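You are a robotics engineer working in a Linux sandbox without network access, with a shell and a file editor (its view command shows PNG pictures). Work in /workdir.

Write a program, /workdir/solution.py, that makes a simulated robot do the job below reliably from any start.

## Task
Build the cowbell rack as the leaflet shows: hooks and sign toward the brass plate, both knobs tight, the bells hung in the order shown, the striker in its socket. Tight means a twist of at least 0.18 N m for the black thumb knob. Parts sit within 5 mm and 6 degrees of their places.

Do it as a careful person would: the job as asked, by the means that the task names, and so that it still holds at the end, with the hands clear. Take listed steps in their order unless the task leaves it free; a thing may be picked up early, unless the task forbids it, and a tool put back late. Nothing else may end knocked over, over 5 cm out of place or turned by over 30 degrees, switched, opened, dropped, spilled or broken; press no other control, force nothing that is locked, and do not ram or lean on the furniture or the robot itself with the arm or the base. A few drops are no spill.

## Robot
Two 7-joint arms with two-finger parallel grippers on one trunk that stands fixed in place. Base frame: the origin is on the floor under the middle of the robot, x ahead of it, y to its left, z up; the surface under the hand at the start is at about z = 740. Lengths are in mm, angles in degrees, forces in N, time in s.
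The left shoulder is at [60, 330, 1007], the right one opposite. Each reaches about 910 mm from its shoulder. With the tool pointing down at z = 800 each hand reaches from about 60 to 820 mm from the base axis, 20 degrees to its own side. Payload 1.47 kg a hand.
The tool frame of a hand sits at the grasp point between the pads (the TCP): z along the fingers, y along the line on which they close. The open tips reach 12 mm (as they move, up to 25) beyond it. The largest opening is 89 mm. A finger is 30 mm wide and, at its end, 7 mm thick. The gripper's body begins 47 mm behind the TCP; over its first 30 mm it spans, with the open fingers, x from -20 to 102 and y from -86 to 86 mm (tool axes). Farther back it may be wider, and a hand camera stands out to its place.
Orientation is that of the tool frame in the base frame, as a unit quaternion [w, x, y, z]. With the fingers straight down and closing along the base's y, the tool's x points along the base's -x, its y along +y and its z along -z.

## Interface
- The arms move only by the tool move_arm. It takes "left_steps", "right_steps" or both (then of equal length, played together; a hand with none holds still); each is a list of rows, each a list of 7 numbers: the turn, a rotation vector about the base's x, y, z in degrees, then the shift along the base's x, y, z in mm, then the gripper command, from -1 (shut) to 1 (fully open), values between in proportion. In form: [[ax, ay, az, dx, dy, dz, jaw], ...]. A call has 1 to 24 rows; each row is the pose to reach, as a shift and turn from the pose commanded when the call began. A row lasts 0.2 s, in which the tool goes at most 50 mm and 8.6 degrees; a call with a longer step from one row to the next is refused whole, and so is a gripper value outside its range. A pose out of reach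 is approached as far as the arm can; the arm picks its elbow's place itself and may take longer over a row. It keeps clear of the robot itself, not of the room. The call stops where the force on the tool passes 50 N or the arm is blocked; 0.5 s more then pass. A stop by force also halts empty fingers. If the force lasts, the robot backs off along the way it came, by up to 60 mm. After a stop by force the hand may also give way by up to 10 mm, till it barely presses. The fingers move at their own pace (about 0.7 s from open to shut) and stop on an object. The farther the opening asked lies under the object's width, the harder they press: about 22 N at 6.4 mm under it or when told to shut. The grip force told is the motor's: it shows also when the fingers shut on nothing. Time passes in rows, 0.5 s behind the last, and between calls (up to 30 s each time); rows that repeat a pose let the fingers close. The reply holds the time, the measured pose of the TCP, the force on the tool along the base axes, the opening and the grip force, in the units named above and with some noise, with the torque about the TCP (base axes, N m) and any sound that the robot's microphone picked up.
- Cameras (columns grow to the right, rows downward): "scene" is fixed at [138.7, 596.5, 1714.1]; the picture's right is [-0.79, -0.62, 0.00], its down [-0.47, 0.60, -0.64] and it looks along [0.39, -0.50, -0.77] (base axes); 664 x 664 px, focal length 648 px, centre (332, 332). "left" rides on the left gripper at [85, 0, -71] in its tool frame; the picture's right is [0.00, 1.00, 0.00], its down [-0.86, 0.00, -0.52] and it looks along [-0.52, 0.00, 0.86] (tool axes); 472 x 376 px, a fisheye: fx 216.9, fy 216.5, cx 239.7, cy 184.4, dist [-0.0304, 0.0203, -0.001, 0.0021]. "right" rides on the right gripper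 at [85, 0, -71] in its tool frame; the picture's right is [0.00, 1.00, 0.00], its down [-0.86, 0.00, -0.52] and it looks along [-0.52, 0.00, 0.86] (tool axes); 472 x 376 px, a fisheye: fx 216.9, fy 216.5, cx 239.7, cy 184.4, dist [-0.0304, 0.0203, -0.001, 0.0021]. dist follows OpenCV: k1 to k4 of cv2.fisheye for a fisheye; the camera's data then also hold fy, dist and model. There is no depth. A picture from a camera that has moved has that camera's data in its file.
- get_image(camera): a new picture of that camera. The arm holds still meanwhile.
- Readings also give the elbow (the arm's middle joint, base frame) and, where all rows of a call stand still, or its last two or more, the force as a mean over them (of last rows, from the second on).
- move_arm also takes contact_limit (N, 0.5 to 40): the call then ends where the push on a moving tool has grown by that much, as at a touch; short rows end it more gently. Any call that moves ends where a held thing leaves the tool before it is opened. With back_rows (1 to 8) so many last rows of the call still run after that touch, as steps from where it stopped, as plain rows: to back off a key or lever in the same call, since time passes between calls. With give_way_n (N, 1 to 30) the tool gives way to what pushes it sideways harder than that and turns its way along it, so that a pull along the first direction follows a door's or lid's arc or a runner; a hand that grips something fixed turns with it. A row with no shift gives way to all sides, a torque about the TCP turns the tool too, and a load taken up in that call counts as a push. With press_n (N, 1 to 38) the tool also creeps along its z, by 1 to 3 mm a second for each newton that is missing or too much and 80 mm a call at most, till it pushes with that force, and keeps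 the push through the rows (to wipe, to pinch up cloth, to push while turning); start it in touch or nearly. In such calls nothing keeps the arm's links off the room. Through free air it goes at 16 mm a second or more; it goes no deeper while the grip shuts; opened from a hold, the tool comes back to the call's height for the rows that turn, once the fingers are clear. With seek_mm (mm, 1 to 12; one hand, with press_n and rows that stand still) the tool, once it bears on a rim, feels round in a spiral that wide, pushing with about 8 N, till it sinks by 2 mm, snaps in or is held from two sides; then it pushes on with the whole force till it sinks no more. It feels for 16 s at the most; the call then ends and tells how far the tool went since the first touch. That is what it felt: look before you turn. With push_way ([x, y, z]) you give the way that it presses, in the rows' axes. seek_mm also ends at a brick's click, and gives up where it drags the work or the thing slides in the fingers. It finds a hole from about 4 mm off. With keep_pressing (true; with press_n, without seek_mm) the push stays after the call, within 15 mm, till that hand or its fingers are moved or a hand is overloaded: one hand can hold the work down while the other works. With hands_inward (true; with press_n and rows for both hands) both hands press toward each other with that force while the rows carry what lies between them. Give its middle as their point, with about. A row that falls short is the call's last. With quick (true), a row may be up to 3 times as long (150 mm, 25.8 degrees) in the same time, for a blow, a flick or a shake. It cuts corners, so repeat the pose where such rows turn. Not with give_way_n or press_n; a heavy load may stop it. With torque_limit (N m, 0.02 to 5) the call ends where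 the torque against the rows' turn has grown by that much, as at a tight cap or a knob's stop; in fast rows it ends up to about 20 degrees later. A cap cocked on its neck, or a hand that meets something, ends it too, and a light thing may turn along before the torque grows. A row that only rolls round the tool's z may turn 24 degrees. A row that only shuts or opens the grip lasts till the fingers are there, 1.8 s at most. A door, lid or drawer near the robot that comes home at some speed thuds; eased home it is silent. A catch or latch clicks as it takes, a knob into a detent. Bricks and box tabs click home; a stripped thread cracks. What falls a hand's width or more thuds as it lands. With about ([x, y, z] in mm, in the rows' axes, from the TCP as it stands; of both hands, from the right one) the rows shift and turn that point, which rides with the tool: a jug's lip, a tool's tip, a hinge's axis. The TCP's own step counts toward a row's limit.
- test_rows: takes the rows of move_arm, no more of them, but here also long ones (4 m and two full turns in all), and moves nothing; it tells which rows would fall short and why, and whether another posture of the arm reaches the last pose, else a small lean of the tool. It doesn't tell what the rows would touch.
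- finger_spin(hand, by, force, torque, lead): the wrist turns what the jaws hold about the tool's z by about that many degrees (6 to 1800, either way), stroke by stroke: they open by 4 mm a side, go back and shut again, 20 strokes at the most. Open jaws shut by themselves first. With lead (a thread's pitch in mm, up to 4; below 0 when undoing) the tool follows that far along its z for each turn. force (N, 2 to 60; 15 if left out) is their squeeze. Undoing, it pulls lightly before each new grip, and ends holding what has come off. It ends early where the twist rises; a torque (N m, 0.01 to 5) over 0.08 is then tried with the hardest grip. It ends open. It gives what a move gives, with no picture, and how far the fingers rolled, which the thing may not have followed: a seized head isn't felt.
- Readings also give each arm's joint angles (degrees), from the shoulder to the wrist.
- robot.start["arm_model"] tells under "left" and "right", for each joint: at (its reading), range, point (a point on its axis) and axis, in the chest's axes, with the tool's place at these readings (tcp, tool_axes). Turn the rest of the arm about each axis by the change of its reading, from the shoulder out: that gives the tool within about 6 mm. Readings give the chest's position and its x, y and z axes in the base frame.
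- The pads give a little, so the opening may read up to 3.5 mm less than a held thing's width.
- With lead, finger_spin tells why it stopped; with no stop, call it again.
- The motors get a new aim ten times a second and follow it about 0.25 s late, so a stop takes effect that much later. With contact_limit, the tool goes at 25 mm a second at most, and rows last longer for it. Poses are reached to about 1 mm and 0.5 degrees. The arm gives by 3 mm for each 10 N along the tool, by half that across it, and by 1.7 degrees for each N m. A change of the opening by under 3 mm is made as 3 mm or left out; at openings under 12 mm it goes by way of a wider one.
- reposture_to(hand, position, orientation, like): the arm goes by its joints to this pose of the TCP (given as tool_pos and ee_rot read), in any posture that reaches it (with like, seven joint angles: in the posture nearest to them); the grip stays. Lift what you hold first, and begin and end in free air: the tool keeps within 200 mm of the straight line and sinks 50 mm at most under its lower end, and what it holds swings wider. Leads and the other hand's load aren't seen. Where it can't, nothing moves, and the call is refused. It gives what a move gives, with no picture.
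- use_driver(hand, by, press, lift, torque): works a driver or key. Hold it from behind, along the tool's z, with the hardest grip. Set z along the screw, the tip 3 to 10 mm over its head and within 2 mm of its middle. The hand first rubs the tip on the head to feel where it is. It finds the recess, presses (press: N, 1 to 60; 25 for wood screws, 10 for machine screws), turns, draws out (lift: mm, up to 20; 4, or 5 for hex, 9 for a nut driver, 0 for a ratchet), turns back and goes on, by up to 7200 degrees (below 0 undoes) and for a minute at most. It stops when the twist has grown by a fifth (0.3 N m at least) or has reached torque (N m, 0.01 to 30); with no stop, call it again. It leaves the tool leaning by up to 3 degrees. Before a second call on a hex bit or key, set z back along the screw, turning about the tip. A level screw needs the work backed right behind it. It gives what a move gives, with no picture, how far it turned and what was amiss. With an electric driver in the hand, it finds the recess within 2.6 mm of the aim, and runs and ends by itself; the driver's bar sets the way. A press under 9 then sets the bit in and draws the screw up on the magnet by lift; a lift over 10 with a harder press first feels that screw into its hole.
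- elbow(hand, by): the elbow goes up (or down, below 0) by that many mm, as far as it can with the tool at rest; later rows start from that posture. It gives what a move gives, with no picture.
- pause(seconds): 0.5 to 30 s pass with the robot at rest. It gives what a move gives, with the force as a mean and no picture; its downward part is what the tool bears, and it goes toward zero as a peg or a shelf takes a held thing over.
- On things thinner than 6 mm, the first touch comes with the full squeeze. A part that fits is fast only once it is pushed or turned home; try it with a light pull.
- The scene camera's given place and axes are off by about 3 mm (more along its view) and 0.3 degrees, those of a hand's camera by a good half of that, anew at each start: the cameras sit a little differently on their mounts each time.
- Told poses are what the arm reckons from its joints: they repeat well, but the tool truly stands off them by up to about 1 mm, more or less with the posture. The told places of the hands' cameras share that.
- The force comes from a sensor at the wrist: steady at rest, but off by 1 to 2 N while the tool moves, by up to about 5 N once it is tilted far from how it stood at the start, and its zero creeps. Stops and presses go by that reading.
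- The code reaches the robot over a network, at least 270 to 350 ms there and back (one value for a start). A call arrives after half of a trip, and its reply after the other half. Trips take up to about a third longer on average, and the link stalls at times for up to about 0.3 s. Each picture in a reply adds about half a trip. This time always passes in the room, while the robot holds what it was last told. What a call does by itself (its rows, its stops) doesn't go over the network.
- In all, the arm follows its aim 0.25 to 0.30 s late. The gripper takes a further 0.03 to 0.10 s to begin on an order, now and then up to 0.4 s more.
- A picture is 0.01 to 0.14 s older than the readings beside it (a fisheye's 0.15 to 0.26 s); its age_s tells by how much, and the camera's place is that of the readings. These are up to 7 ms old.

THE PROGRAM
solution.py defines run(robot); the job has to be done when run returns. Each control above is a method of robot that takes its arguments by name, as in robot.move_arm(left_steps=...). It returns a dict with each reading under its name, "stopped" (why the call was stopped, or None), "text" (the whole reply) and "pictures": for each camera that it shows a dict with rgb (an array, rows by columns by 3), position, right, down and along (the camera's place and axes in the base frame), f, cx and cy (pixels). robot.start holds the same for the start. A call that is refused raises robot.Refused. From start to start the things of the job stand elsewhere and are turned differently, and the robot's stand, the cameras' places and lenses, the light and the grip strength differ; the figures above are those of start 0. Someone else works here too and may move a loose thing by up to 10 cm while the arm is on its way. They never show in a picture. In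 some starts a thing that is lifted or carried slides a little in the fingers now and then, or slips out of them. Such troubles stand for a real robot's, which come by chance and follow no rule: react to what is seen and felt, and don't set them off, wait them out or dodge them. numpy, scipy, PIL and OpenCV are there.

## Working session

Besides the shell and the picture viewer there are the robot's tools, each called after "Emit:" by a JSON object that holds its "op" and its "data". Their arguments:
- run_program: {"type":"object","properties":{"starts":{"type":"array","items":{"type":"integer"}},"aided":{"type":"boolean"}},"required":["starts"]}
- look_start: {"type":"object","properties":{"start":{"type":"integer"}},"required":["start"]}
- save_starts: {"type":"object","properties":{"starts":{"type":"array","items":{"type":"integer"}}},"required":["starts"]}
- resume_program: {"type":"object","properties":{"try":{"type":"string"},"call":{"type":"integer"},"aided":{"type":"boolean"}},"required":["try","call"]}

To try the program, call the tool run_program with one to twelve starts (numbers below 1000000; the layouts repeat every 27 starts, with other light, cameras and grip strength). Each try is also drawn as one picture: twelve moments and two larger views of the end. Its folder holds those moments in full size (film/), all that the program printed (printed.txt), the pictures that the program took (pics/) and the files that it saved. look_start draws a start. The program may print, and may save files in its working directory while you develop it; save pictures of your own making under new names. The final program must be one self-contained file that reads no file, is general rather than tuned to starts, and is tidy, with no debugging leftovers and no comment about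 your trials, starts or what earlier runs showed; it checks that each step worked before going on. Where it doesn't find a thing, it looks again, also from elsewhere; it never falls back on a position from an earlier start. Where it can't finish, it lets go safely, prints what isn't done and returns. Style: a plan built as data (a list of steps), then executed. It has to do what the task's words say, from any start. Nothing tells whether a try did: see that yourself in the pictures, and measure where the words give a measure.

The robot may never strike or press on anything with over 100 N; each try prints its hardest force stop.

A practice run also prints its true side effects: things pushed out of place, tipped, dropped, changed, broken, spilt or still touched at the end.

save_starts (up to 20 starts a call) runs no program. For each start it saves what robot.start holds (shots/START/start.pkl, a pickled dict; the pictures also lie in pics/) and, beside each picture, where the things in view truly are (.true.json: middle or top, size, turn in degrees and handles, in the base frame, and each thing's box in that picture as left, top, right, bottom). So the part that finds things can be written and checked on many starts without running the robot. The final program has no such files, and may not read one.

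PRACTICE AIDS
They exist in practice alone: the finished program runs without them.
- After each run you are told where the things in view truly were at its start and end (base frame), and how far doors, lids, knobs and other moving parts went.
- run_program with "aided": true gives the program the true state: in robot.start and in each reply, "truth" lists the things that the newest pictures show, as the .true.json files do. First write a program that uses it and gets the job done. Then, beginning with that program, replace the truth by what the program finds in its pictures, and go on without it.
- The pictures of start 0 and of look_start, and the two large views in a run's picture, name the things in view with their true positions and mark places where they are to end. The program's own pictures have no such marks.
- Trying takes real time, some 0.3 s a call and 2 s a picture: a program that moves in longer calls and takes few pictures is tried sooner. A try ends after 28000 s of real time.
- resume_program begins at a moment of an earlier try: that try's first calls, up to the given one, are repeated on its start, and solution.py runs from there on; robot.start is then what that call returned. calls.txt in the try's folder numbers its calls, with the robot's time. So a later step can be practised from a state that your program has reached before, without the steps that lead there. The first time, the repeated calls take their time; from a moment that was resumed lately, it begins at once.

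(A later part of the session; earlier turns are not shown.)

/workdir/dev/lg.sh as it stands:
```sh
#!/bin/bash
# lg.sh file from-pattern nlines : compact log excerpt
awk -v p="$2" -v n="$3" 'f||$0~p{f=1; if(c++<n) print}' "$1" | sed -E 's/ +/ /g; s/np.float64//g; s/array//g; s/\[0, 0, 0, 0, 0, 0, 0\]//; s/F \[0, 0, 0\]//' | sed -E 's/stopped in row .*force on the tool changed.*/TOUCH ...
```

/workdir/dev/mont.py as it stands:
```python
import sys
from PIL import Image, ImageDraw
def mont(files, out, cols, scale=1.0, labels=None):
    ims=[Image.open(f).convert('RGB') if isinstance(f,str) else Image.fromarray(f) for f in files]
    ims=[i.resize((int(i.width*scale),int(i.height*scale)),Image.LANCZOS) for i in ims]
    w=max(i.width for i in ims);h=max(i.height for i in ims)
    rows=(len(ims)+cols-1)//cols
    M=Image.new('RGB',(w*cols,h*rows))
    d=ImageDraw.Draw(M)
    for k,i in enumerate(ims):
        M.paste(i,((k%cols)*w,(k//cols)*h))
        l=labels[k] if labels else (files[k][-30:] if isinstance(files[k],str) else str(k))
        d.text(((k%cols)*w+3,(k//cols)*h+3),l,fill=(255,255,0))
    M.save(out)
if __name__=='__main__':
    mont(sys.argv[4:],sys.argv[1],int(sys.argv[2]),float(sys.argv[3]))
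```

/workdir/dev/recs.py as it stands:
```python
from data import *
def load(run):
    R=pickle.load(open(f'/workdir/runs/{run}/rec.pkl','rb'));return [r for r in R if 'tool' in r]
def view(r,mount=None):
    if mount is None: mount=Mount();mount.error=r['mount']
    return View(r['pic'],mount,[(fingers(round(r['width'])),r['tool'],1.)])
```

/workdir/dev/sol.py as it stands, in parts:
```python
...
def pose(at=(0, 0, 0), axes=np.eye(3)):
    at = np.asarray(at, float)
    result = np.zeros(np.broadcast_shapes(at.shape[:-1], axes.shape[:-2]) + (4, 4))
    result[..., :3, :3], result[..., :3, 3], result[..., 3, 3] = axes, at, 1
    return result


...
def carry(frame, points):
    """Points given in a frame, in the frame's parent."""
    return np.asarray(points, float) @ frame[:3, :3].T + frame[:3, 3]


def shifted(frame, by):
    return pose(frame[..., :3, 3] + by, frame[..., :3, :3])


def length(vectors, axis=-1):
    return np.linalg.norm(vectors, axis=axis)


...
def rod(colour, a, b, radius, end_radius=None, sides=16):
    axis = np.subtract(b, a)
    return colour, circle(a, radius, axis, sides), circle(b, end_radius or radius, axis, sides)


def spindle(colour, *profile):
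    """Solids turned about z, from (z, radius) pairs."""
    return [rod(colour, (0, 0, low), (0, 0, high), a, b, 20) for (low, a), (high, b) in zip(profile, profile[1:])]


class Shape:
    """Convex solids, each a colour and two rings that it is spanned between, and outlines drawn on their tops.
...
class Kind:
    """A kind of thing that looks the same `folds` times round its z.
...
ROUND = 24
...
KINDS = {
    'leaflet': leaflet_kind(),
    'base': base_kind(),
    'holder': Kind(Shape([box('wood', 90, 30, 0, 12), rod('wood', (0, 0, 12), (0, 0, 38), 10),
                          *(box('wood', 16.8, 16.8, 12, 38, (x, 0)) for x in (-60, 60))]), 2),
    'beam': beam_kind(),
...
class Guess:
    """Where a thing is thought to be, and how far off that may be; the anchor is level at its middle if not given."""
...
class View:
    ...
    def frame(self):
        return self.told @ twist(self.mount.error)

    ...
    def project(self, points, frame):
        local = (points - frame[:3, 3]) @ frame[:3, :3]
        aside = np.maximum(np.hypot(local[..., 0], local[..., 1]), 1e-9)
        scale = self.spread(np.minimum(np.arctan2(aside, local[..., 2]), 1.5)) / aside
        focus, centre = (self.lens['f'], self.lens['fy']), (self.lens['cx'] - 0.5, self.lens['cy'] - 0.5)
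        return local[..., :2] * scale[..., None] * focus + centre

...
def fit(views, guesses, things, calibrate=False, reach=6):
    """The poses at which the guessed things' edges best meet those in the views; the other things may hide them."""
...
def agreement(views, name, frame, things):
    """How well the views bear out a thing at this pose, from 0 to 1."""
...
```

```bash
cd /workdir && cut -c1-190 runs/016_start6/log.txt | sed -n 1,400p | grep -v "^\S* \S*   search" | head -150
```

```text
[1 5s]  straighten left [-88.1, -20.7, 68.6, 106.3, 19.5, 82.1, 156.4]
[2 20s]     reposture_to left {} [ 330.1  450.3 1070.3] F [0.1, 0.2, -0.4] w 88.8   
[3 27s]  straighten right [27.1, 0.5, 7.1, 102.7, -0.1, 76.8, -145.8]
[4 39s]     reposture_to right {} [ 329.6 -449.9 1069.8] F [0.3, -0.3, 0.0] w 88.8   
[28 282s]   track first post 8 0.77 [488.8 383.3 752. ] [0.  0.  4.9] moved [ 0.1 -0.2 -0. ] [0.  0.  0.3] | truth d[ 0.2 -0.3 -0.5] yaw -86.0 tilt 0
[28 283s]   track second post 8 0.81 [608.6 392.7 752. ] [0.  0.  3.9] moved [ 0.2 -0.5 -0. ] [ 0.  -0.  -0.7] | truth d[ 0.4 -0.7 -0.5] yaw -86.0 tilt 0
[28 284s]   track striker 8 0.69 [548.2 388.3 752. ] [0.  0.  4.6] moved [-0.4 -0.   0. ] [-0.  0.  0.] | truth d[ 0.8 -0.3  0. ] yaw -86.0 tilt 0
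[28 310s] STEP first post
[28 310s]  plan first post  left pinch (0, 0, 128) from [488.6 383.5 890.    5.    0.    0. ] to [604.5 297.2 898.    1.6   0.    0. ] 
[29 390s]  straighten left [-147.8, 48.6, 144.6, 130.1, -26.0, 92.6, 6.2]
[30 407s]     reposture_to left {} [ 330.   449.8 1070.1] F [0.5, 0.0, -0.3] w 88.8   
[33 428s]   track first post 1 0.78 [489.1 383.2 752. ] [0.  0.  4.3] moved [ 0.5 -0.3 -0. ] [-0.   0.  -0.6] | truth d[-0.1 -0.2 -0.5] yaw -86.0 tilt 0
[35 453s]     move_arm left {'contact_limit': 5} [489.6 383.4 889. ] F [0.2, 0.2, 0.2] w 40.5   
[38 472s]   track first post 1 0.78 [486.6 384.1 798. ] [0.5 0.4 4.7] moved [-1.5  0.1  0.4] [0.3 0.2 0. ] | truth d[ 0.7 -0.3  0.5] yaw -85.0 tilt 0
[38 473s]  plan first post held left pinch (0, 0, 128) from [489.  383.  935.6   4.7   0.2   0.2] to [605.8 297.2 897.6   1.6  -0.3  -0.2] 
[42 506s]   track first post 1 0.78 [604.4 298.2 807.9] [0.2 0.2 1.5] moved [ 0.  -0.2  0.5] [-0.1  0.1 -0. ] | truth d[0.3 0.1 0.6] yaw -88.0 tilt 0
[42 506s]   track base 1 0.78 [586.2 127.9 739. ] [ -0.   -0.1 -88.1] moved [-0.7 -0.7 -1. ] [-0.1 -0.1  0.3] | truth d[0.9 0.  1. ] yaw -88.0 tilt 0
[46 527s]   track first post 1 0.78 [603.9 295.3 806.8] [-0.3  0.   2.1] moved [0.7 0.  0.3] [ 0.  0. -0.] | truth d[ 0.1 -0.8 -0.3] yaw -88.0 tilt 0
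[46 527s]   track base 1 0.74 [586.6 128.  739.3] [ -0.1   0.  -88.4] moved [ 0.4 -0.   0.3] [ 0.1  0.1 -0.2] | truth d[0.4 0.  0.7] yaw -88.0 tilt 0
[53 573s]     move_arm left {'contact_limit': 6} [605.6 297.3 897.1] F [-0.1, -0.1, 0.0] w 21.9 stopped in row 16 (left hand): the force on the tool changed by as much as was asked; the comm
[56 585s]  misfit first post 0.46 [-168.    23.1   21.2] [-0.3 -0.1 90.3]
[61 618s]  misfit first post 0.16 [-168.4   23.3   20.4] [ 0.5 -0.3 89.9]
[61 618s]   inspect first post True 0.78 | truth d[ 0.2 -1.   0. ] yaw -88.0 tilt 0
[61 618s] STEP second post
[61 618s]  plan second post  left pinch (0, 0, 128) from [606.6 392.9 889.8   4.    0.7 -10. ] to [612.4 -39.2 896.7   1.6   0.3  -9.8] 
[65 645s]   track second post 1 0.60 [608.1 392.5 752. ] [ 0.  -0.   4.1] moved [-0.2 -0.6  0. ] [ 0.  -0.   0.2] | truth d[ 0.9 -0.4 -0.5] yaw -86.0 tilt 0
[67 661s]     move_arm left {'contact_limit': 5} [606.1 392.4 890.1] F [0.3, -0.3, -0.2] w 39.9   
[70 674s]   track second post 1 0.76 [607.8 393.1 795.7] [0.2 0.1 4.4] moved [-0.2  0.  -1.1] [ 0.1 -0.1  0. ] | truth d[ 1.  -0.8  0.8] yaw -85.0 tilt 0
[70 674s]  plan second post held left pinch (0, 0, 128) from [606.6 392.6 934.7   4.4   0.8  -9.7] to [612.7 -39.1 897.8   1.6   0.2  -9.7] 
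[73 705s]   track second post 1 0.83 [613.6 -38.7 807.2] [0.1 0.4 1.6] moved [0.3 0.1 0.4] [0. 0. 0.] | truth d[-0.1 -0.2  0.3] yaw -88.0 tilt 0
[73 705s]   track base 1 0.72 [587.3 128.7 739.7] [ -0.2   0.4 -88.2] moved [0.6 0.4 0.6] [0.  0.2 0.2] | truth d[-0.5 -0.6  0.3] yaw -88.0 tilt 0
[75 728s]     move_arm left {'contact_limit': 6} [614.  -39.2 898.2] F [0.4, -0.1, 0.0] w 21.9 stopped in row 15 (left hand): the force on the tool changed by as much as was asked; the comma
[78 741s]  misfit second post 0.14 [168.2  22.3  20.4] [ 0.1  0.  90.3]
[83 783s]  misfit second post 0.12 [167.9  22.8  20.2] [ 0.1 -0.1 89.4]
[83 783s]   inspect second post True 0.73 | truth d[-0.5 -0.6  0.2] yaw -88.0 tilt 0
[83 783s] STEP beam
[83 783s]  plan beam  left pinch (0, 0, 10) from [419.1  56.7 768.5 -86.7   0.    0. ] to [609.9 129.3 938.  -88.3   0.   -0. ] 
[87 811s]   track beam 1 0.70 [418.9  56.4 740. ] [ -0.    0.  -86.9] moved [-0.2 -0.2  0. ] [-0.  -0.  -0.2] | truth d[ 0.5 -0.2 -0.5] yaw -87.0 tilt 0
[89 827s]     move_arm left {'contact_limit': 5} [418.6  56.8 768.8] F [-0.2, 0.0, -0.1] w 46.5   
[92 845s]   track beam 1 0.51 [418.4  56.6 770. ] [  0.5   0.9 -87. ] moved [-0.4 -0.2 -0. ] [ 0.5  0.  -0.1] | truth d[-0.1 -1.3 -0.6] yaw -87.0 tilt 1
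[92 845s]  plan beam held left pinch (0, 0, 10) from [418.9  56.5 798.5 -86.9   0.4   0.3] to [610.2 129.6 938.1 -88.3  -0.5  -0. ] 
[95 872s]   track beam 1 0.62 [609.7 129.2 951.4] [ -0.2  -0.2 -88.7] moved [-0.2  0.1  0.2] [ 0.2 -0.1 -0.1] | truth d[ 0.8 -0.8 -0.9] yaw -89.0 tilt 1
[95 872s]   track base 1 0.72 [586.5 128.5 739.5] [ -0.1   0.2 -88.7] moved [-0.4 -0.5 -0.1] [-0.  -0.  -0.2] | truth d[ 0.4 -0.5  0.5] yaw -88.0 tilt 0
[102 930s]     move_arm left {'contact_limit': 6} [610.3 129.4 939.2] F [-0.1, -0.2, -0.1] w 27.9 stopped in row 14 (left hand): the force on the tool changed by as much as was asked; the co
[105 944s]  misfit beam 0.57 [ -0.6  22.5 171.4] [0.2 0.3 0.4]
[108 965s]  misfit beam 0.15 [ -0.2  21.8 170.4] [ 0.3 -0.1  0.3]
[108 965s]   inspect beam True 0.73 | truth d[ 0.4 -0.8 -0. ] yaw -88.0 tilt 0
[108 965s] STEP first knob
[108 965s]  plan first knob  left pinch (0, 0, 9) from [707.5 124.3 767.5 -43.6   0.   -0. ] to [603.7 297.4 954.7   1.8  -0.1  -0.2] 
[114 1014s]   track first knob 1 0.66 [707.1 123.7 740. ] [  0.    0.  136.4] moved [-0.4 -0.6  0. ] [-0.  0.  0.] | truth d[0.9 0.3 0. ] yaw 129.0 tilt 0
[116 1029s]     move_arm left {'contact_limit': 5} [707.8 124.2 767.8] F [0.0, 0.1, -0.6] w 46.5   
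[119 1046s]   track first knob 1 0.67 [706.8 123.7 769.7] [  0.7  -0.1 136.6] moved [ 0.  -0.2 -0.4] [ 0.4  0.4 -0. ] | truth d[ 0.1 -0.7  0.3] yaw 129.0 tilt 0
[119 1046s]  plan first knob held left pinch (0, 0, 9) from [706.9 123.9 797.6 -43.4  -0.1   0. ] to [603.3 297.5 955.1   1.8  -0.1  -0.8] 
[123 1084s]   track first knob 1 0.81 [604.2 297.5 958.8] [  -0.1   -0.2 -178.2] moved [ 0.2 -0.1  0.1] [ 0.  -0.1  0. ] | truth d[-0.3 -0.6  0.2] yaw 175.0 tilt 0
[123 1084s]   track beam 1 0.78 [609.3 128.5 909.8] [  0.    0.1 -88.2] moved [ 0.3 -1.   0.2] [0.2 0.2 0. ] | truth d[ 0.1  0.2 -0.3] yaw -88.0 tilt 0
[127 1120s]     move_arm left {'contact_limit': 4} [603.6 296.3 961.6] F [-0.1, -0.4, -0.2] w 27.6 stopped in row 9 (left hand): the force on the tool changed by as much as was asked; the co
[128 1404s]     finger_spin left {'by': 1080, 'force': 20, 'torque': 0.25, 'lead': 1} [604.  298.5 958.9] F [0.3, -0.5, -0.3] w 42.0   {'fingers rolled': 1070.0, 'strokes': 7}
[129 1698s]     finger_spin left {'by': 1080, 'force': 20, 'torque': 0.25, 'lead': 1} [605.8 296.2 956.6] F [0.3, -0.2, 0.4] w 42.0   {'fingers rolled': 890.0, 'strokes': 6}
[130 1860s]     finger_spin left {'by': 1080, 'force': 20, 'torque': 0.25, 'lead': 1} [605.7 296.6 955.6] F [0.4, 0.2, 0.4] w 41.7 the twist at the wrist rose to the torque asked for  {'fing
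[133 1874s]  misfit first knob 0.54 [-168.2    2.1   17.9] [ -0.2  -0.5 -55.4]
[137 1911s]  misfit first knob 0.23 [-168.     0.3   17.4] [  0.3   0.4 -55.3]
[137 1911s]   inspect first knob True 0.67 | truth d[ 0.3 -1.1  1. ] yaw 171.0 tilt 0
[137 1911s] STEP second knob
[137 1912s]  plan second knob  left pinch (0, 0, 9) from [412.4 420.2 767.5  14.8  -0.    0. ] to [614.9 -38.7 955.4 -28.2  -0.1  -0. ] 
[141 1951s]   track second knob 1 0.76 [413.5 419.  740. ] [   0.     0.  -165.2] moved [ 1.1 -1.2 -0. ] [ 0. -0.  0.] | truth d[-0.5 -0.  -0. ] yaw 22.0 tilt 0
[143 1967s]     move_arm left {'contact_limit': 5} [413.6 419.1 767.7] F [0.2, 0.3, 0.3] w 45.6   
[146 1986s]   track second knob 1 0.73 [412.4 418.8 769. ] [  -1.     0.4 -164.9] moved [-0.9 -0.2 -0.9] [-0.2  0.7  0. ] | truth d[0.5 0.2 0. ] yaw 22.0 tilt 1
[146 1986s]  plan second knob held left pinch (0, 0, 9) from [413.5 418.9 797.4  15.1   0.3   0. ] to [615.6 -39.1 956.3 -28.2  -0.4  -0.7] 
[149 2028s]   track second knob 1 0.75 [613.9 -38.9 959.8] [ -0.1   0.2 151.8] moved [-0.4  0.1  0.3] [-0.1 -0.1  0. ] | truth d[ 0.1 -0.1  0.2] yaw -22.0 tilt 0
[149 2028s]   track beam 1 0.76 [609.6 128.5 909.9] [ -0.   -0.1 -88.2] moved [-0.2 -0.7  0.2] [-0.  0.  0.] | truth d[-0.1  0.2 -0.4] yaw -88.0 tilt 0
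[153 2063s]     move_arm left {'contact_limit': 4} [615.5 -39.3 961.8] F [-0.1, -0.2, 0.2] w 27.6 stopped in row 9 (left hand): the force on the tool changed by as much as was asked; the com
[154 2371s]     finger_spin left {'by': 1080, 'force': 20, 'torque': 0.25, 'lead': 1} [614.5 -37.8 958.8] F [0.3, 0.0, -0.2] w 41.7   {'fingers rolled': 1080.0, 'strokes': 7}
[155 2716s]     finger_spin left {'by': 1080, 'force': 20, 'torque': 0.25, 'lead': 1} [614.  -36.5 957.9] F [-0.1, -0.5, -0.1] w 41.7   {'fingers rolled': 890.0, 'strokes': 6}
[156 2885s]     finger_spin left {'by': 1080, 'force': 20, 'torque': 0.25, 'lead': 1} [612.6 -37.4 958.1] F [-0.3, -0.5, -0.3] w 41.7 the twist at the wrist rose to the torque asked for  {'f
[159 2897s]  misfit second knob 1.13 [165.3  -3.   19.9] [   0.3    0.2 -129.5]
[162 2918s]   inspect second knob False 0.27 | truth d[ 3.3 -2.2 -2. ] yaw -24.0 tilt 0
[166 2957s]  misfit second knob 0.61 [167.   -2.2  18.7] [  -0.2   -0.1 -129.7]
[166 2957s]   inspect second knob True 0.55 | truth d[ 1.7 -1.1 -0.3] yaw -24.0 tilt 0
[166 2957s] STEP sign
[166 2957s]  plan sign  left pinch (0, 0, 34) from [583.8 496.9 784.  -39.9   0.   -0. ] to [610.1 129.1 971.7 -88.2   0.   -0. ] 
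[171 2996s]   track sign 1 0.84 [583.9 496.  740. ] [  0.  -0. -40.] moved [ 0.1 -0.9 -0. ] [-0.  -0.  -0.1] | truth d[ 1.1 -0.   0. ] yaw -40.0 tilt 0
[173 3009s]     move_arm left {'contact_limit': 5} [584.5 496.2 784. ] F [-0.4, 0.0, 0.5] w 30.3   
[176 3025s]   track sign 1 0.51 [583.4 496.4 770.3] [  0.5   0.8 -40. ] moved [-0.4  0.   0.4] [ 0.6  0.6 -0.1] | truth d[ 0.4 -0.1 -0.3] yaw -40.0 tilt 0
[176 3025s]  plan sign held left pinch (0, 0, 34) from [584.  496.  813.9 -39.9   0.1  -0. ] to [610.3 129.1 971.3 -88.1  -0.8   0.1] 
[180 3060s]   track sign 1 0.36 [648.1 129.7 953.4] [ -0.6  -0.9 -88.1] moved [-0.3 -0.1 -0.2] [-0.8 -0.1 -0.1] | truth d[ 0.  -1.1 -0.4] yaw -88.0 tilt 1
[180 3060s]   track beam 1 0.79 [609.2 129.3 910.2] [  0.3  -0.  -88.2] moved [-0.9  0.2  0.4] [ 0.2 -0.2 -0.1] | truth d[ 1.2 -0.6 -0.6] yaw -88.0 tilt 0
[185 3095s]     move_arm left {'contact_limit': 6} [610.3 129.1 971.8] F [-0.9, 0.2, 4.5] w 12.0   
[188 3109s]  misfit sign 0.19 [-0.   0.8 17.8] [ 0.1 -0.2  0.1]
[193 3138s]  misfit sign 0.20 [-0.2  0.1 17.5] [0.  0.2 0.1]
[193 3138s]   inspect sign True 0.63 | truth d[ 0.3 -0.2  0.6] yaw -88.0 tilt 0
[193 3138s] STEP red bell
[193 3138s]  plan red bell  left pinch (0, 0, 68) from [ 533.7 -202.   826.2 -122.5   -8.4    5.4] to [566.1 238.8 928.8   1.8   0.5 -10.2] 
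[198 3172s]   track red bell 1 0.80 [ 531.7 -204.5  740. ] [  0.   -0.  147.7] moved [-0.3  0.2  0. ] [ 0.  -0.   0.2] | truth d[ 1.3 -0.4  0.5] yaw -32.0 tilt 0
[200 3184s]     move_arm left {'contact_limit': 5} [ 533.5 -201.4  826. ] F [-0.2, 0.0, 0.5] w 45.3   
[203 3198s]   track red bell 1 0.65 [ 531.2 -203.7  767.9] [  0.6   0.7 147.8] moved [ 0.1  0.9 -2. ] [-0.7  0.7  0. ] | truth d[-0.7 -1.5  2.6] yaw -32.0 tilt 0
[203 3198s]  plan red bell held left pinch (0, 0, 68) from [ 533.2 -201.9  856.2 -122.2   -8.1    5.2] to [567.7 239.1 930.8   1.7   0.7  -9.2] 
[208 3253s]   track red bell 1 0.69 [528.8 238.6 857.3] [ -0.3   0.9 -88.1] moved [0.6 0.1 1.8] [0.  1.3 0. ] | truth d[ 0.6 -0.4  0.2] yaw 92.0 tilt 1
[208 3253s]   track beam 1 0.71 [610.1 128.6 910.2] [  0.4  -0.1 -88.2] moved [ 0.3 -0.6  0.3] [ 0.1 -0.1  0. ] | truth d[ 0.4  0.1 -0.6] yaw -88.0 tilt 0
[212 3272s]   track red bell 1 0.67 [527.8 237.3 855.3] [  0.6  -0.2 -88. ] moved [0.2 0.2 0. ] [ 0.1 -0.1  0. ] | truth d[ 0.6 -0.2  0.2] yaw 92.0 tilt 1
[212 3273s]   track beam 1 0.69 [609.9 128.4 910.6] [  0.3  -0.6 -88.3] moved [-0.2 -0.1  0.3] [-0.4 -0.3 -0.1] | truth d[ 0.6  0.2 -0.9] yaw -88.0 tilt 0
[216 3301s]     move_arm left {'contact_limit': 3} [567.  239.2 941.5] F [-0.2, 0.1, -0.4] w 26.7   
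[217 3308s]     move_arm left {'contact_limit': 3} [565.2 237.8 928.9] F [0.2, 0.1, -0.4] w 26.7   
[220 3319s]  misfit red bell 0.21 [-110.6  -37.6  -67.3] [0.2 0.1 0.2]
[224 3346s]  misfit red bell 0.28 [-111.4  -38.3  -67.3] [-0.4  0.2 -0.1]
[224 3346s]   inspect red bell True 0.67 | truth d[ 0.1 -0.5  0.7] yaw 92.0 tilt 0
[224 3346s] STEP yellow bell
[224 3346s]  plan yellow bell  left pinch (0, 0, 61.599999999999994) from [ 390.7 -188.3  820.1  -46.4   -0.     0. ] to [571.4 164.4 928.4   1.7  -0.1  -0.7] 
[227 3364s]   track yellow bell 1 0.71 [ 391.1 -188.3  740. ] [  -0.     0.  -137.2] moved [0.4 0.1 0. ] [ 0.   0.  -0.9] | truth d[ 0.9 -0.7 -0.3] yaw -137.0 tilt 0
[229 3373s]     move_arm left {'contact_limit': 5} [ 390.8 -188.6  819.3] F [-0.7, 0.4, 0.6] w 45.3   
[232 3385s]   track yellow bell 1 0.81 [ 390.9 -187.7  769.4] [   0.6   -0.4 -137.3] moved [-0.5  0.6 -0.7] [-0.2 -0.5  0. ] | truth d[ 0.5 -1.4  1.3] yaw -137.0 tilt 1
[232 3385s]  plan yellow bell held left pinch (0, 0, 61.599999999999994) from [ 391.  -188.3  850.2  -47.3    0.1   -0. ] to [572.5 164.6 929.1   1.6  -0.4  -0.3] 
[235 3404s]   track yellow bell 1 0.74 [530.7 162.7 860.3] [  0.4  -0.6 -88.5] moved [ 0.4  0.1 -0.2] [0.1 0.1 0. ] | truth d[0.7 0.2 1.4] yaw -88.0 tilt 0
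[235 3404s]   track beam 1 0.64 [610.4 128.6 910.4] [  0.5  -0.8 -88.3] moved [0.7 0.1 0.5] [-0.  -0.1  0.1] | truth d[-0.7 -0.  -0.6] yaw -88.0 tilt 0
[239 3426s]     move_arm left {'contact_limit': 3} [572.2 165.1 942.7] F [-0.4, 0.1, -0.3] w 26.7   
[240 3432s]     move_arm left {'contact_limit': 3} [572.6 164.1 929.4] F [-0.3, 0.1, -0.1] w 26.7   
[243 3441s]  misfit yellow bell 0.15 [-36.5 -36.9 -61.4] [ 0.1  0.  -0.2]
[248 3475s]  misfit yellow bell 0.18 [-37.1 -36.6 -60.7] [-0.3 -0.2 -0.2]
[248 3475s]   inspect yellow bell True 0.77 | truth d[ 0.5 -0.8  0.5] yaw -88.0 tilt 0
[248 3475s] STEP green bell
[248 3475s]  plan green bell  right pinch (0, 0, 55.8) from [ 432.9 -341.9  814.3   40.9    0.     0. ] to [573.9  90.7 928.    1.9  -0.   -0.6] 
[251 3506s]  straighten right [-145.9, 49.8, 143.6, 129.8, -26.8, 93.3, 7.0]
[252 3517s]     reposture_to right {} [ 330.3 -450.4 1069.5] F [-0.4, -0.7, -0.1] w 88.8   
[255 3534s]   track green bell 1 0.75 [ 433.1 -343.2  740. ] [  0.   -0.  130.5] moved [ 0.2 -1.3  0. ] [ 0.   0.  -0.4] | truth d[0.9 0.2 0.6] yaw -50.0 tilt 0
[257 3546s]     move_arm right {'contact_limit': 5} [ 433.5 -343.6  814.6] F [-0.6, -0.9, 0.1] w 44.7   
[260 3560s]   track green bell 1 0.75 [ 432.5 -342.9  770.3] [  0.1  -0.4 130.4] moved [-0.7 -0.5  0.1] [ 0.3 -0.  -0. ] | truth d[ 0.5  1.1 -0.7] yaw -50.0 tilt 0
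[260 3560s]  plan green bell held right pinch (0, 0, 55.8) from [ 433.2 -342.6  844.5   40.4   -0.    -0. ] to [572.9  90.6 927.9 181.9   0.2  -0.8] 
[264 3600s]   track green bell 1 0.62 [531.7  89.3 866.9] [  0.7  -1.1 -88.5] moved [-0.7  0.2  0.7] [-0.1 -0.6 -0. ] | truth d[-1.  -0.4 -0.3] yaw 91.0 tilt 1
[264 3600s]   track beam 1 0.50 [611.6 129.3 909.8] [  0.4  -0.5 -88.2] moved [1.7 0.4 0.5] [ 0. -0. -0.] | truth d[-2.  -0.6 -0.1] yaw -88.0 tilt 0
[266 3611s]   track green bell 1 0.67 [533.9  90.1 866.5] [  0.2  -0.1 -88.1] moved [ 0.   0.2 -0.2] [ 0.1  0.4 -0. ] | truth d[-0.8 -1.1 -0.9] yaw 92.0 tilt 0
[266 3611s]   track beam 1 0.50 [611.3 129.6 910.2] [  0.4  -0.5 -88.2] moved [-0.2  0.4  0.3] [-0.  0. -0.] | truth d[-1.8 -1.  -0.5] yaw -88.0 tilt 0
[270 3640s]     move_arm right {'contact_limit': 3} [575.   91.2 941.2] F [-0.6, -0.8, -0.7] w 26.7   
[271 3649s]     move_arm right {'contact_limit': 3} [575.4  90.9 929.2] F [-0.6, -1.5, 0.6] w 26.7   
[274 3663s]  misfit green bell 0.38 [ 36.8 -37.1 -54.4] [-0.3  0.2 -0.3]
[278 3685s]  misfit green bell 0.23 [ 37.3 -37.1 -55.2] [ 0.2 -0.6 -0.9]
[278 3685s]   inspect green bell True 0.67 | truth d[-0.3 -1.1 -0. ] yaw 92.0 tilt 0
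[278 3685s] STEP white bell
[278 3685s]  plan white bell  right pinch (0, 0, 50.7) from [ 673.  -175.5  809.2    6.1   -0.     0. ] to [571.   16.6 928.5   2.    0.2  -0.3] 
[284 3721s]   track white bell 1 0.64 [ 679.1 -175.5  740. ] [  0.   -0.  -83.6] moved [-0.9 -0.7  0. ] [-0.  -0.   0.3] | truth d[1.9 0.5 0.1] yaw 97.0 tilt 0
[286 3732s]     move_arm right {'contact_limit': 5} [ 672.3 -176.6  808.6] F [-0.6, -0.7, 0.2] w 45.3   
[289 3744s]   track white bell 1 0.60 [ 679.4 -176.   772.1] [ -0.3   0.2 -83.6] moved [0.9 0.2 2. ] [0.  0.2 0. ] | truth d[ 0.4 -0.  -1.9] yaw 97.0 tilt 0
[289 3744s]  plan white bell held right pinch (0, 0, 50.7) from [ 671.8 -176.9  839.3    6.4   -0.1    0.1] to [570.   16.5 926.5   2.    0.2  -0.5] 
[293 3770s]   track white bell 1 0.54 [535.3  16.  872.1] [  0.5   0.  -88.4] moved [-1.2 -0.1 -0.3] [-0.  -0.3 -0. ] | truth d[ 1.8  0.2 -1. ] yaw 92.0 tilt 0
[293 3770s]   track beam 1 0.64 [608.1 128.7 910.8] [  0.4  -0.1 -88. ] moved [-3.1 -0.5  0.6] [-0.1 -0.  -0. ] | truth d[ 1.4  0.1 -1.2] yaw -88.0 tilt 0
[297 3803s]     move_arm right {'contact_limit': 3} [567.7  15.8 940.3] F [-0.6, -1.0, -0.3] w 26.7   
[298 3813s]     move_arm right {'contact_limit': 3} [567.8  16.2 928.7] F [-0.7, -0.5, -0.3] w 26.7   
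[301 3825s]  misfit white bell 0.43 [110.7 -37.4 -49.1] [-0.1  0.2 -0.4]
[306 3856s]  misfit white bell 0.26 [111.3 -38.  -49.6] [-1.1 -0.1  0.6]
[306 3856s]   inspect white bell True 0.59 | truth d[ 0.5 -0.5 -1.4] yaw 92.0 tilt 0
[306 3856s] STEP striker
[306 3857s]  plan striker  left pinch (0, 0, 95) from [549.4 389.7 856.8  49.4  -7.6   6.5] to [ 546.6  -46.8  864.3 -133.5    7.2   -6.7] 
```

```bash
cd /workdir && for s in 0 2 3 6; do tail -1 runs/016_start$s/log.txt | cut -c1-60; stat -c '%y %n' runs/016_start$s/log.txt $(ls runs/016_start$s/pics/* | head -1) $(ls -tr runs/016_start$s/o*.jpg | head -1); done; ps aux | head -20; nproc; free -m
```

```text
[184 2551s] END {'first post', 'beam', 'first knob', 'second
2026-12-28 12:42:24.383777883 +0000 runs/016_start0/log.txt
1970-01-01 00:00:00.000000000 +0000 runs/016_start0/pics/000_left.json
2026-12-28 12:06:53.052771197 +0000 runs/016_start0/o033_base.jpg
[200 2083s] END {'first post', 'second post'} t 545.4
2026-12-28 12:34:36.870110691 +0000 runs/016_start2/log.txt
1970-01-01 00:00:00.000000000 +0000 runs/016_start2/pics/000_left.json
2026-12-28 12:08:50.823666584 +0000 runs/016_start2/o041_first_post.jpg
[546 6178s] END {'second post', 'green bell', 'red bell', 'f
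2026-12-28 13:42:51.854536530 +0000 runs/016_start3/log.txt
1970-01-01 00:00:00.000000000 +0000 runs/016_start3/pics/000_left.json
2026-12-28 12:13:41.165430172 +0000 runs/016_start3/o077_base.jpg
[350 4169s] END {'beam', 'sign', 'second knob', 'green bell'
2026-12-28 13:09:25.171620270 +0000 runs/016_start6/log.txt
1970-01-01 00:00:00.000000000 +0000 runs/016_start6/pics/000_left.json
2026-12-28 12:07:03.486834180 +0000 runs/016_start6/o033_first_post.jpg
USER       PID %CPU %MEM    VSZ   RSS TTY      STAT START   TIME COMMAND
root         1  0.2  0.3  65488 13596 ?        S<Ll 08:32   0:45 /process_api --firecracker-init --addr 0.0.0.0:2024 --max-ws-buffer-size 32768 --block-local-connections --log-vsock-port 5002 --control-vsock-port 5001 --listen-vsock-port 2024 --tcp-readiness-only --auth-required
root         2  0.0  0.0      0     0 ?        S    08:32   0:00 [kthreadd]
root         3  0.0  0.0      0     0 ?        S    08:32   0:00 [pool_workqueue_release]
root         4  0.0  0.0      0     0 ?        I<   08:32   0:00 [kworker/R-rcu_gp]
root         5  0.0  0.0      0     0 ?        I<   08:32   0:00 [kworker/R-sync_wq]
root         6  0.0  0.0      0     0 ?        I<   08:32   0:00 [kworker/R-kvfree_rcu_reclaim]
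root         7  0.0  0.0      0     0 ?        I<   08:32   0:00 [kworker/R-slub_flushwq]
root         8  0.0  0.0      0     0 ?        I<   08:32   0:00 [kworker/R-netns]
root        10  0.0  0.0      0     0 ?        I<   08:32   0:00 [kworker/0:0H-kblockd]
root        13  0.0  0.0      0     0 ?        I<   08:32   0:00 [kworker/R-mm_percpu_wq]
root        14  0.0  0.0      0     0 ?        S    08:32   0:00 [ksoftirqd/0]
root        15  0.0  0.0      0     0 ?        I    08:32   0:00 [rcu_preempt]
root        16  0.0  0.0      0     0 ?        S    08:32   0:00 [rcu_exp_par_gp_kthread_worker/0]
root        17  0.0  0.0      0     0 ?        S    08:32   0:00 [rcu_exp_gp_kthread_worker]
root        18  0.0  0.0      0     0 ?        S    08:32   0:00 [migration/0]
root        19  0.0  0.0      0     0 ?        I<   08:32   0:00 [kworker/R-vmap_drain]
root        20  0.0  0.0      0     0 ?        I<   08:32   0:00 [kworker/R-vmap_drain_helpers]
root        21  0.0  0.0      0     0 ?        S    08:32   0:00 [cpuhp/0]
root        22  0.0  0.0      0     0 ?        S    08:32   0:00 [cpuhp/1]
2
               total        used        free      shared  buff/cache   available
Mem:            3984         285        3783          13          77        3698
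Swap:              0           0           0
```

```bash
cd /workdir && dev/lg.sh runs/016_start3/log.txt "STEP striker" 90 170 | tail -n +1 | grep -v "plan " | head -70
```

```text
[454] STEP striker
[458] track striker 1 0.61 [725.7 236.8 752. ] [ -0. -0. 173.2] moved [3.6 5.8 0. ] [0. 0. 0.] | truth d[ 1.3 -0.8 0. ] yaw -96.0 tilt 0
[460] mv left {'cl': 5} [723.3 237.2 857.2] F [0.1, -0.4, -0.3] w 40.6 
[463] track striker 1 0.52 [726.4 236.8 800.2] [ 1.8 -0. 173.2] moved [1.1 0.2 3.6] [ 0.2 1.3 -0. ] | truth d[ 0.6 0.2 -4.2] yaw -96.0 tilt 1
[467] track striker 1 0.67 [623.2 135.9 807.5] [ 1. 0.3 65.4] moved [-0.8 -0.5 1.3] [ 0.5 0.4 -0. ] | truth d[ 0.1 1.7 -5.5] yaw 157.0 tilt 2
[467] track base 1 0.65 [644.1 -42.9 739.6] [ 0.1 0.4 110.5] moved [ 0.5 -0.7 -0.5] [-0.2 -0. -0.1] | truth d[-0.2 0.8 0.4] yaw 111.0 tilt 0
[471] track striker 1 0.70 [622.9 135.1 804.3] [ 0.5 0.8 66. ] moved [-0. 0.2 0.1] [ 0.1 0.2 -0. ] | truth d[ 0.3 1.9 -5.3] yaw 157.0 tilt 1
[471] track base 1 0.63 [644.2 -42.8 739.4] [ -0. 0.5 110.5] moved [ 0.1 0.2 -0.2] [-0.1 -0. -0.1] | truth d[-0.3 0.6 0.6] yaw 111.0 tilt 0
[478] mv left {'cl': 6} [627. 139.8 865.1] F [0.0, -0.5, 1.2] w 23.7 TOUCH
[479] mv left {'press_n': 10, 'seek_mm': 4, 'push_way': [0, 0, -1]} [627.2 140.1 862.2] F [-6.4, -2.5, 10.0] w 23.7 {'the left tool went since the first touch': [0.2, 0.3
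[480] TROUBLE the left arm fell short [(([628.6, 143.4, 898.4]), [-15.0, 34.4, 37.6, 89.4, -9.5, 63.0, -92.2], 23.7)]
[482] track striker 1 0.61 [623.8 135.7 806.2] [ 0.1 1.2 65.4] moved [-0.4 0.1 1.6] [-0.1 0.7 -0. ] | truth d[-1.7 -1.2 -5.2] yaw 162.0 tilt 6
[482] track base 1 0.63 [643. -42.5 739.3] [ -0. 0.6 110.9] moved [-1.2 0.3 -0.1] [-0. 0.1 0.4] | truth d[-0.1 0.3 0.7] yaw 111.0 tilt 0
[484] track striker 1 0.62 [620. 132. 804.3] [-1.1 2.8 65.5] moved [-1. -1.3 -0. ] [-1.8 1.4 -0. ] | truth d[-0.6 -0.1 -5.3] yaw 162.0 tilt 6
[484] track base 1 0.59 [643. -42.8 739.4] [ -0. 0.6 111. ] moved [ 0.1 -0.3 0.1] [ 0. -0. 0.] | truth d[-0.2 0.6 0.6] yaw 111.0 tilt 0
[488] track striker 1 0.63 [619.7 132.6 804.2] [-0.7 2.5 65.5] moved [-0.6 -0.8 -0.4] [-1.5 1.1 0. ] | truth d[-0.2 1.6 -5.1] yaw 162.0 tilt 4
[488] track base 1 0.60 [643.2 -43.3 740.1] [ 0.1 0.3 111.2] moved [ 0.1 -0.6 0.7] [ 0.3 -0.1 0.2] | truth d[-0.3 1.2 -0.1] yaw 111.0 tilt 0
[495] mv left {'cl': 6} [623.1 138.3 863.4] F [0.0, -0.3, 0.3] w 23.7 TOUCH
[496] mv left {'press_n': 10, 'seek_mm': 4, 'push_way': [0, 0, -1]} [624.3 139. 861.2] F [-5.3, -1.0, 8.6] w 23.0 {'the left tool went since the first touch': [0.8, 1.1, 
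[498] TROUBLE the left arm fell short [(([626.6, 147.2, 894.7]), [-13.4, 31.2, 35.6, 93.8, -11.8, 58.7, -88.6], 40.6)]
[498] misfit striker 1.01 [173.3 -45.5 22.5] [ -0.1 0.1 -43.3]
[505] inspect striker False 0.38 | truth d[-2.2 -0. -2.2] yaw 168.0 tilt 0
[505] track striker 2 0.66 [619.9 134.8 761.9] [ 0. 0.7 67.9] moved [-2.8 0.1 -0.4] [-0.1 0.5 -0. ] | truth d[ 0.6 -0.1 -1.9] yaw 168.0 tilt 0
[505] misfit striker 0.86 [174.5 -42.5 22.1] [ 0.4 0.2 -43.3]
[505] STEP review
[511] track base 2 0.65 [640.9 -42.3 740.1] [ 0.1 0.3 110.9] moved [-2.3 0.9 0. ] [ 0. -0. -0.2] | truth d[ 2. 0.3 -0.1] yaw 111.0 tilt 0
[511] misfit first post 0.31 [-167.5 22.2 19.5] [ 0.3 0.2 -1.5]
[511] inspect first post True 0.80 | truth d[ 1.3 -0.6 0.3] yaw -70.0 tilt 0
[511] misfit second post 0.16 [167.3 21.9 20. ] [ 0.2 0.1 90.1]
[511] inspect second post True 0.75 | truth d[ 1.3 0.8 -0.6] yaw -70.0 tilt 0
[511] misfit beam 0.32 [ -0.1 20.4 169.8] [0.4 0.1 0. ]
[511] inspect beam True 0.66 | truth d[ 2. -0.7 -1. ] yaw 111.0 tilt 0
[511] misfit first knob 0.36 [-167.2 1. 18.2] [ -0.3 0.9 114.6]
[511] inspect first knob True 0.61 | truth d[ 2.2 -0.8 -0.7] yaw -118.0 tilt 0
[511] misfit second knob 0.29 [167.4 1.1 17.9] [ 0.4 -0.1 93.2]
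[511] inspect second knob True 0.75 | truth d[ 2.1 0.7 -0.5] yaw -141.0 tilt 0
[511] misfit sign 0.21 [-0.4 0.6 17.5] [ 0.4 -0.1 -0.1]
[511] inspect sign True 0.75 | truth d[ 1.3 -0.6 -0. ] yaw 111.0 tilt 0
[511] inspect red bell False 0.43 | truth d[ 9.2 2.8 -0.1] yaw 111.0 tilt 0
[511] STEP red bell
[511] misfit red bell 0.42 [-112. -36.1 -67.7] [ -0. 1.2 179.3]
[518] inspect red bell False 0.51 | truth d[ 9.2 2.8 -0.1] yaw 111.0 tilt 0
[518] track red bell 2 0.82 [ 703.5 -138.8 842.1] [ -0.2 0.1 -69.4] moved [ 8.9 3. -0.5] [-0.2 0.6 0.3] | truth d[ 0.4 -0.3 0.4] yaw 111.0 tilt 0
[518] misfit red bell 2.01 [-112.4 -45. -68.1] [ 0. 0.2 179.6]
[521] track red bell 1 0.74 [ 703.8 -138.9 842.1] [ -0.2 0.1 -69.2] moved [ 0.3 -0.1 0. ] [-0. 0. 0.2] | truth d[ 0. -0.2 0.4] yaw 111.0 tilt 0
[523] mv right {'cl': 5} [ 707.7 -137.5 929.6] F [-0.6, -0.2, 0.8] w 44.8 
[527] track red bell 1 0.70 [ 741.8 -123.6 854.6] [ -0.6 0.6 -68.7] moved [-0.9 0.1 -0.2] [0.1 0.4 0.1] | truth d[-0.3 0.4 -0.1] yaw 111.0 tilt 1
[529] track red bell 1 0.71 [ 734.6 -124.8 856.2] [ -0.1 0.7 -69.2] moved [-0. 0.2 -0.1] [0. 0.2 0. ] | truth d[-0.1 0. 0.3] yaw 111.0 tilt 1
[529] track beam 1 0.63 [622.8 -50.7 910.1] [ 0.2 0.2 111. ] moved [ 1.2 -0.8 -0.4] [ 0.1 -0.1 0. ] | truth d[ 1.1 -0. -0.5] yaw 111.0 tilt 0
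[533] mv right {'cl': 3} [ 701.5 -139.9 942.7] F [-0.5, -0.2, -0.6] w 26.9 
[534] mv right {'cl': 3} [ 700.7 -139.5 930.1] F [-0.6, -0.7, -0.2] w 26.9 
[537] misfit red bell 0.17 [-110.6 -36.4 -67.6] [ -0. 0.3 -179.9]
[542] misfit red bell 0.40 [-112.9 -36.5 -68. ] [ 1.5 0. 179.4]
[542] inspect red bell True 0.71 | truth d[-0. -0.4 0.8] yaw 111.0 tilt 1
[542] misfit yellow bell 0.26 [-37.4 -37.9 -60.8] [ 0.4 -0.3 179.7]
[542] inspect yellow bell True 0.77 | truth d[ 1.5 0.1 -0.6] yaw -69.0 tilt 0
[542] misfit green bell 0.22 [ 36.5 -37.6 -55. ] [ 0.1 -0.1 0.1]
[542] inspect green bell True 0.78 | truth d[ 2.2 0.3 -0.6] yaw 111.0 tilt 0
[542] misfit white bell 0.26 [110.2 -37.5 -49.9] [ 0.2 -0. -0.1]
[542] inspect white bell True 0.79 | truth d[ 1.9 0.4 -1.3] yaw -69.0 tilt 0
[542] misfit striker 0.64 [172.8 -42.8 21.6] [ 0.5 -0.1 -43.4]
[542] inspect striker True 0.76 | truth d[ 1.5 0.9 -2.7] yaw 168.0 tilt 0
[546] END {'second post', 'green bell', 'red bell', 'first knob', 'white bell', 'first post', 'striker', 'second knob', 'sign', 'beam', 'yellow bell'} t 1684.8
```

```bash
cd /workdir && cat dev/data.py && cat > dev/t_v.py <<'E'
from recs import *
import sys
R=load('016_start3')
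ims=[]
for r in R:
    if r['call'] in (458,467,505,504,501):
        v=view(r);t=[x for x in r['truth'] if 'striker' in x['name']];print(r['call'],t)
        p=v.project(np.array(t[0]['centre'],float)+[0,0,20],v.frame).astype(int)
        im=r['pic']['rgb'];x0=np.clip(p[0]-70,0,472-140);y0=np.clip(p[1]-80,0,376-160)
        ims.append(cv2.resize(im[y0:y0+160,x0:x0+140],None,fx=3.5,fy=3.5,interpolation=cv2.INTER_CUBIC))
cv2.imwrite('/tmp/a.png',np.hstack(ims)[...,::-1])
E
cd dev && python t_v.py | cut -c1-400
```

```text
import sys,pickle,json; sys.path.insert(0,'/workdir/dev')
from sol import *
from mont import mont
np.set_printoptions(suppress=True,precision=2,linewidth=170)
def tool(r,h): return pose(r[h+'_tool_pos'],Rotation.from_quat(r[h+'_ee_rot'],scalar_first=True).as_matrix())
def views_of(L,mounts=None):
    mounts=mounts or {h:Mount() for h in HANDS}
    return [View(r['pictures'][c],mounts[c],[(fingers(round(r[c+'_grip_width'])),tool(r,c),1.)]) for c,r in L if c!='scene']
def truth_of(items):
    out={};seen=set()
    for t in items:
        key=(t['name'],tuple(t['centre']))
        if key in seen: continue
        seen.add(key);n=t['name']
        k=[k for k in KINDS if k not in out and (k.split()[0] in n.split() if 'bell' in k else k.split()[-1] in n.split())]
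        if not k: continue
        F=standing(*t['centre'][:2],t['foot_top_z'][0],t['yaw'])
        out[k[0]]=F@pose((0,21.5,0)) if k[0]=='beam' else F
    if 'holder' not in out and 'striker' in out: out['holder']=out['striker']@standing(0,0,-12,90)
    return out
def draw(v,things,scale=2,gamma=.8,only=None):
    im=cv2.resize(v.lens['rgb'][:315],None,fx=scale,fy=scale,interpolation=cv2.INTER_CUBIC);im=((im/255.)**gamma*255).astype('u1')
    for n,F in things.items():
        if only and n not in only: continue
        e=v.edges(KINDS[n].shape,F,v.frame,screens_of(without(things,n)),2)
        for u in v.project(e[0],v.frame) if e else []: cv2.circle(im,tuple(np.rint((u+.5)*scale-.5).astype(int)),0,(0,255,255),-1)
    return im
import glob
def layout(s):
    items=[]
    for f in sorted(glob.glob(f'/workdir/shots/{s}/**/*.true.json',recursive=True)+glob.glob(f'/workdir/shots/{s+27}/**/*.true.json',recursive=True)*0):
        j=json.load(open(f));items+=j if isinstance(j,list) else j.get('things',[])
    return truth_of(items)
def world(s):
    T=layout(s)
    FT=pickle.load(open('/workdir/v/fits14.pkl','rb'))
    if 'leaflet' not in T: T['leaflet']=FT[s][0].get('leaflet') if s in FT and 'leaflet' in FT[s][0] else standing(T['base'][0,3]+235,T['base'][1,3],740,-90)
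    xs=np.array([f[:2,3] for n,f in T.items() if n!='leaflet']);x0=min(xs[:,0].min()-25,T['base'][0,3]-290);y=T['base'][1,3]
    return T,np.array([(x0,y-660),(x0+710,y+620)])
def world(s):
    T=layout(s);LF=pickle.load(open('/workdir/v/leaf.pkl','rb'));b=T['base'][:2,3]
    if s in LF: T['leaflet'],tb=LF[s]
    else: T['leaflet']=standing(b[0]+250,b[1],740,-90);tb=np.array([(b[0]-290,b[1]-640),(b[0]+420,b[1]+640)])
    return T,tb
458 [{'name': 'bell striker', 'centre': [727.0, 236.0, 805.0], 'size': [24.0, 24.0, 106.0], 'yaw': -96.0, 'tilt': 0, 'foot_top_z': [752.0, 858.0]}]
467 [{'name': 'bell striker', 'centre': [624.0, 137.0, 855.0], 'size': [24.0, 24.0, 106.0], 'yaw': 157.0, 'tilt': 2, 'foot_top_z': [802.0, 908.0]}]
505 [{'name': 'bell striker', 'centre': [621.0, 135.0, 813.0], 'size': [24.0, 24.0, 106.0], 'yaw': 168.0, 'tilt': 0, 'foot_top_z': [760.0, 866.0]}]
```

View /tmp/a.png

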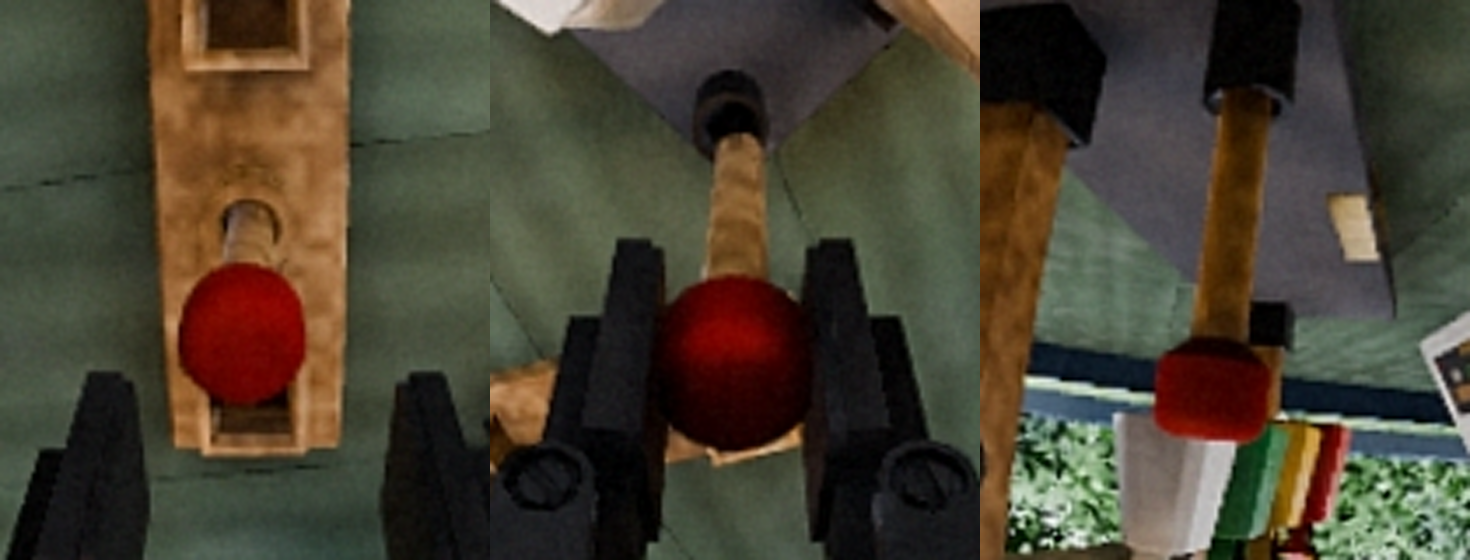

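```bash
cd /workdir/dev && cat > t_v.py <<'E'
from recs import *
import sol
from scipy.optimize import minimize
S=[]
for run in ('016_start3','016_start6'):
  for r in load(run):
    t=[x for x in r['truth'] or [] if 'striker' in x['name']]
    if not t: continue
    c=np.array(t[0]['centre'],float);v=view(r)
    if length(c-v.frame[:3,3])<230 and t[0]['tilt']<=2:
        p=v.project(c+[0,0,40],v.frame)
        if 60<p[0]<410 and 30<p[1]<290:
            F=r['things']['striker'] if r['hold'] and r['hold'][0]=='striker' else pose(c-[0,0,53])
            F=shifted(F,c-carry(F,(0,0,53)));S.append((run,r,v,F))
print(len(S),[(s[0][-1],s[1]['call']) for s in S])
def kind(a,b,c,d,rs,R=12):
    return Kind(Shape([rod('wood',(0,0,0),(0,0,a),rs,sides=12),*spindle('red',(a,R-b),(a+.3*b,R-.3*b),(a+b,R),(106-c,R),(106-.3*c,R-.3*c),(106,R-c))]),ROUND,((1,0,-.06),),KINDS['striker'].pinches)
def score(k,show=False):
    sol.KINDS['striker']=k;out=[]
    for run,r,v,F in S:
        held=r['hold'] and r['hold'][0]=='striker'
        g=Guess('striker',F,(3,3,3,2,2,.1) if held else (2,2,.3,.5,.5,.1))
        f=fit([v],[g],r['things'])[0];a=agreement([v],'striker',f,r['things']);out.append(a)
        if show: print(run[-1],r['call'],bool(held),f'{a:.2f}',carry(f,(0,0,53))-carry(F,(0,0,53)))
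    return np.mean(out)
print('old',score(KINDS['striker']))
res=[(score(kind(a,b,c,0,rs)),a,b,c,rs) for a in (80,82,84,86) for b in (3,5,7) for c in (3,5,7) for rs in (6,)]
res.sort(reverse=True);print(res[:6]);a,b,c=res[0][1:4]
print([(rs,score(kind(a,b,c,0,rs))) for rs in (5.5,6,6.5,7)])
score(kind(a,b,c,0,6),True)
E
time python t_v.py | cut -c1-400
```

```text
14 [('3', 47), ('3', 57), ('3', 458), ('3', 463), ('3', 467), ('3', 471), ('3', 503), ('3', 505), ('6', 38), ('6', 312), ('6', 317), ('6', 322), ('6', 332), ('6', 337)]
old 0.6410946749400868
[(np.float64(0.6668986016208854), 86, 5, 3, 6), (np.float64(0.66143219802833), 86, 7, 3, 6), (np.float64(0.660441783052158), 86, 3, 5, 6), (np.float64(0.6598973802579952), 84, 7, 3, 6), (np.float64(0.6574927697292494), 86, 5, 5, 6), (np.float64(0.6525152052560663), 86, 3, 3, 6)]
[(5.5, np.float64(0.645979630773038)), (6, np.float64(0.6668986016208854)), (6.5, np.float64(0.6478350520122885)), (7, np.float64(0.6168904617348286))]
3 47 False 0.60 [-0.83  0.2   0.19]
3 57 False 0.77 [-1.24 -1.46 -0.06]
3 458 False 0.71 [-0.85  0.9  -0.13]
3 463 True 0.70 [-2.58  0.96 -1.94]
3 467 True 0.69 [ 0.52  1.   -1.72]
3 471 True 0.70 [ 0.78  0.48 -1.81]
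3 503 False 0.66 [-0.7  -0.14 -0.06]
3 505 False 0.65 [-0.64 -0.1  -0.05]
6 38 False 0.76 [-0.5  -0.01 -0.05]
6 312 False 0.65 [ 0.8   0.65 -0.36]
6 317 True 0.58 [ 0.06 -0.02 -0.98]
6 322 True 0.60 [-0.15  1.57 -1.07]
6 332 False 0.68 [-0.86  0.09 -0.27]
6 337 False 0.58 [-0.96  1.42 -0.38]
real	0m27.467s
user	0m44.849s
sys	0m0.262s
```

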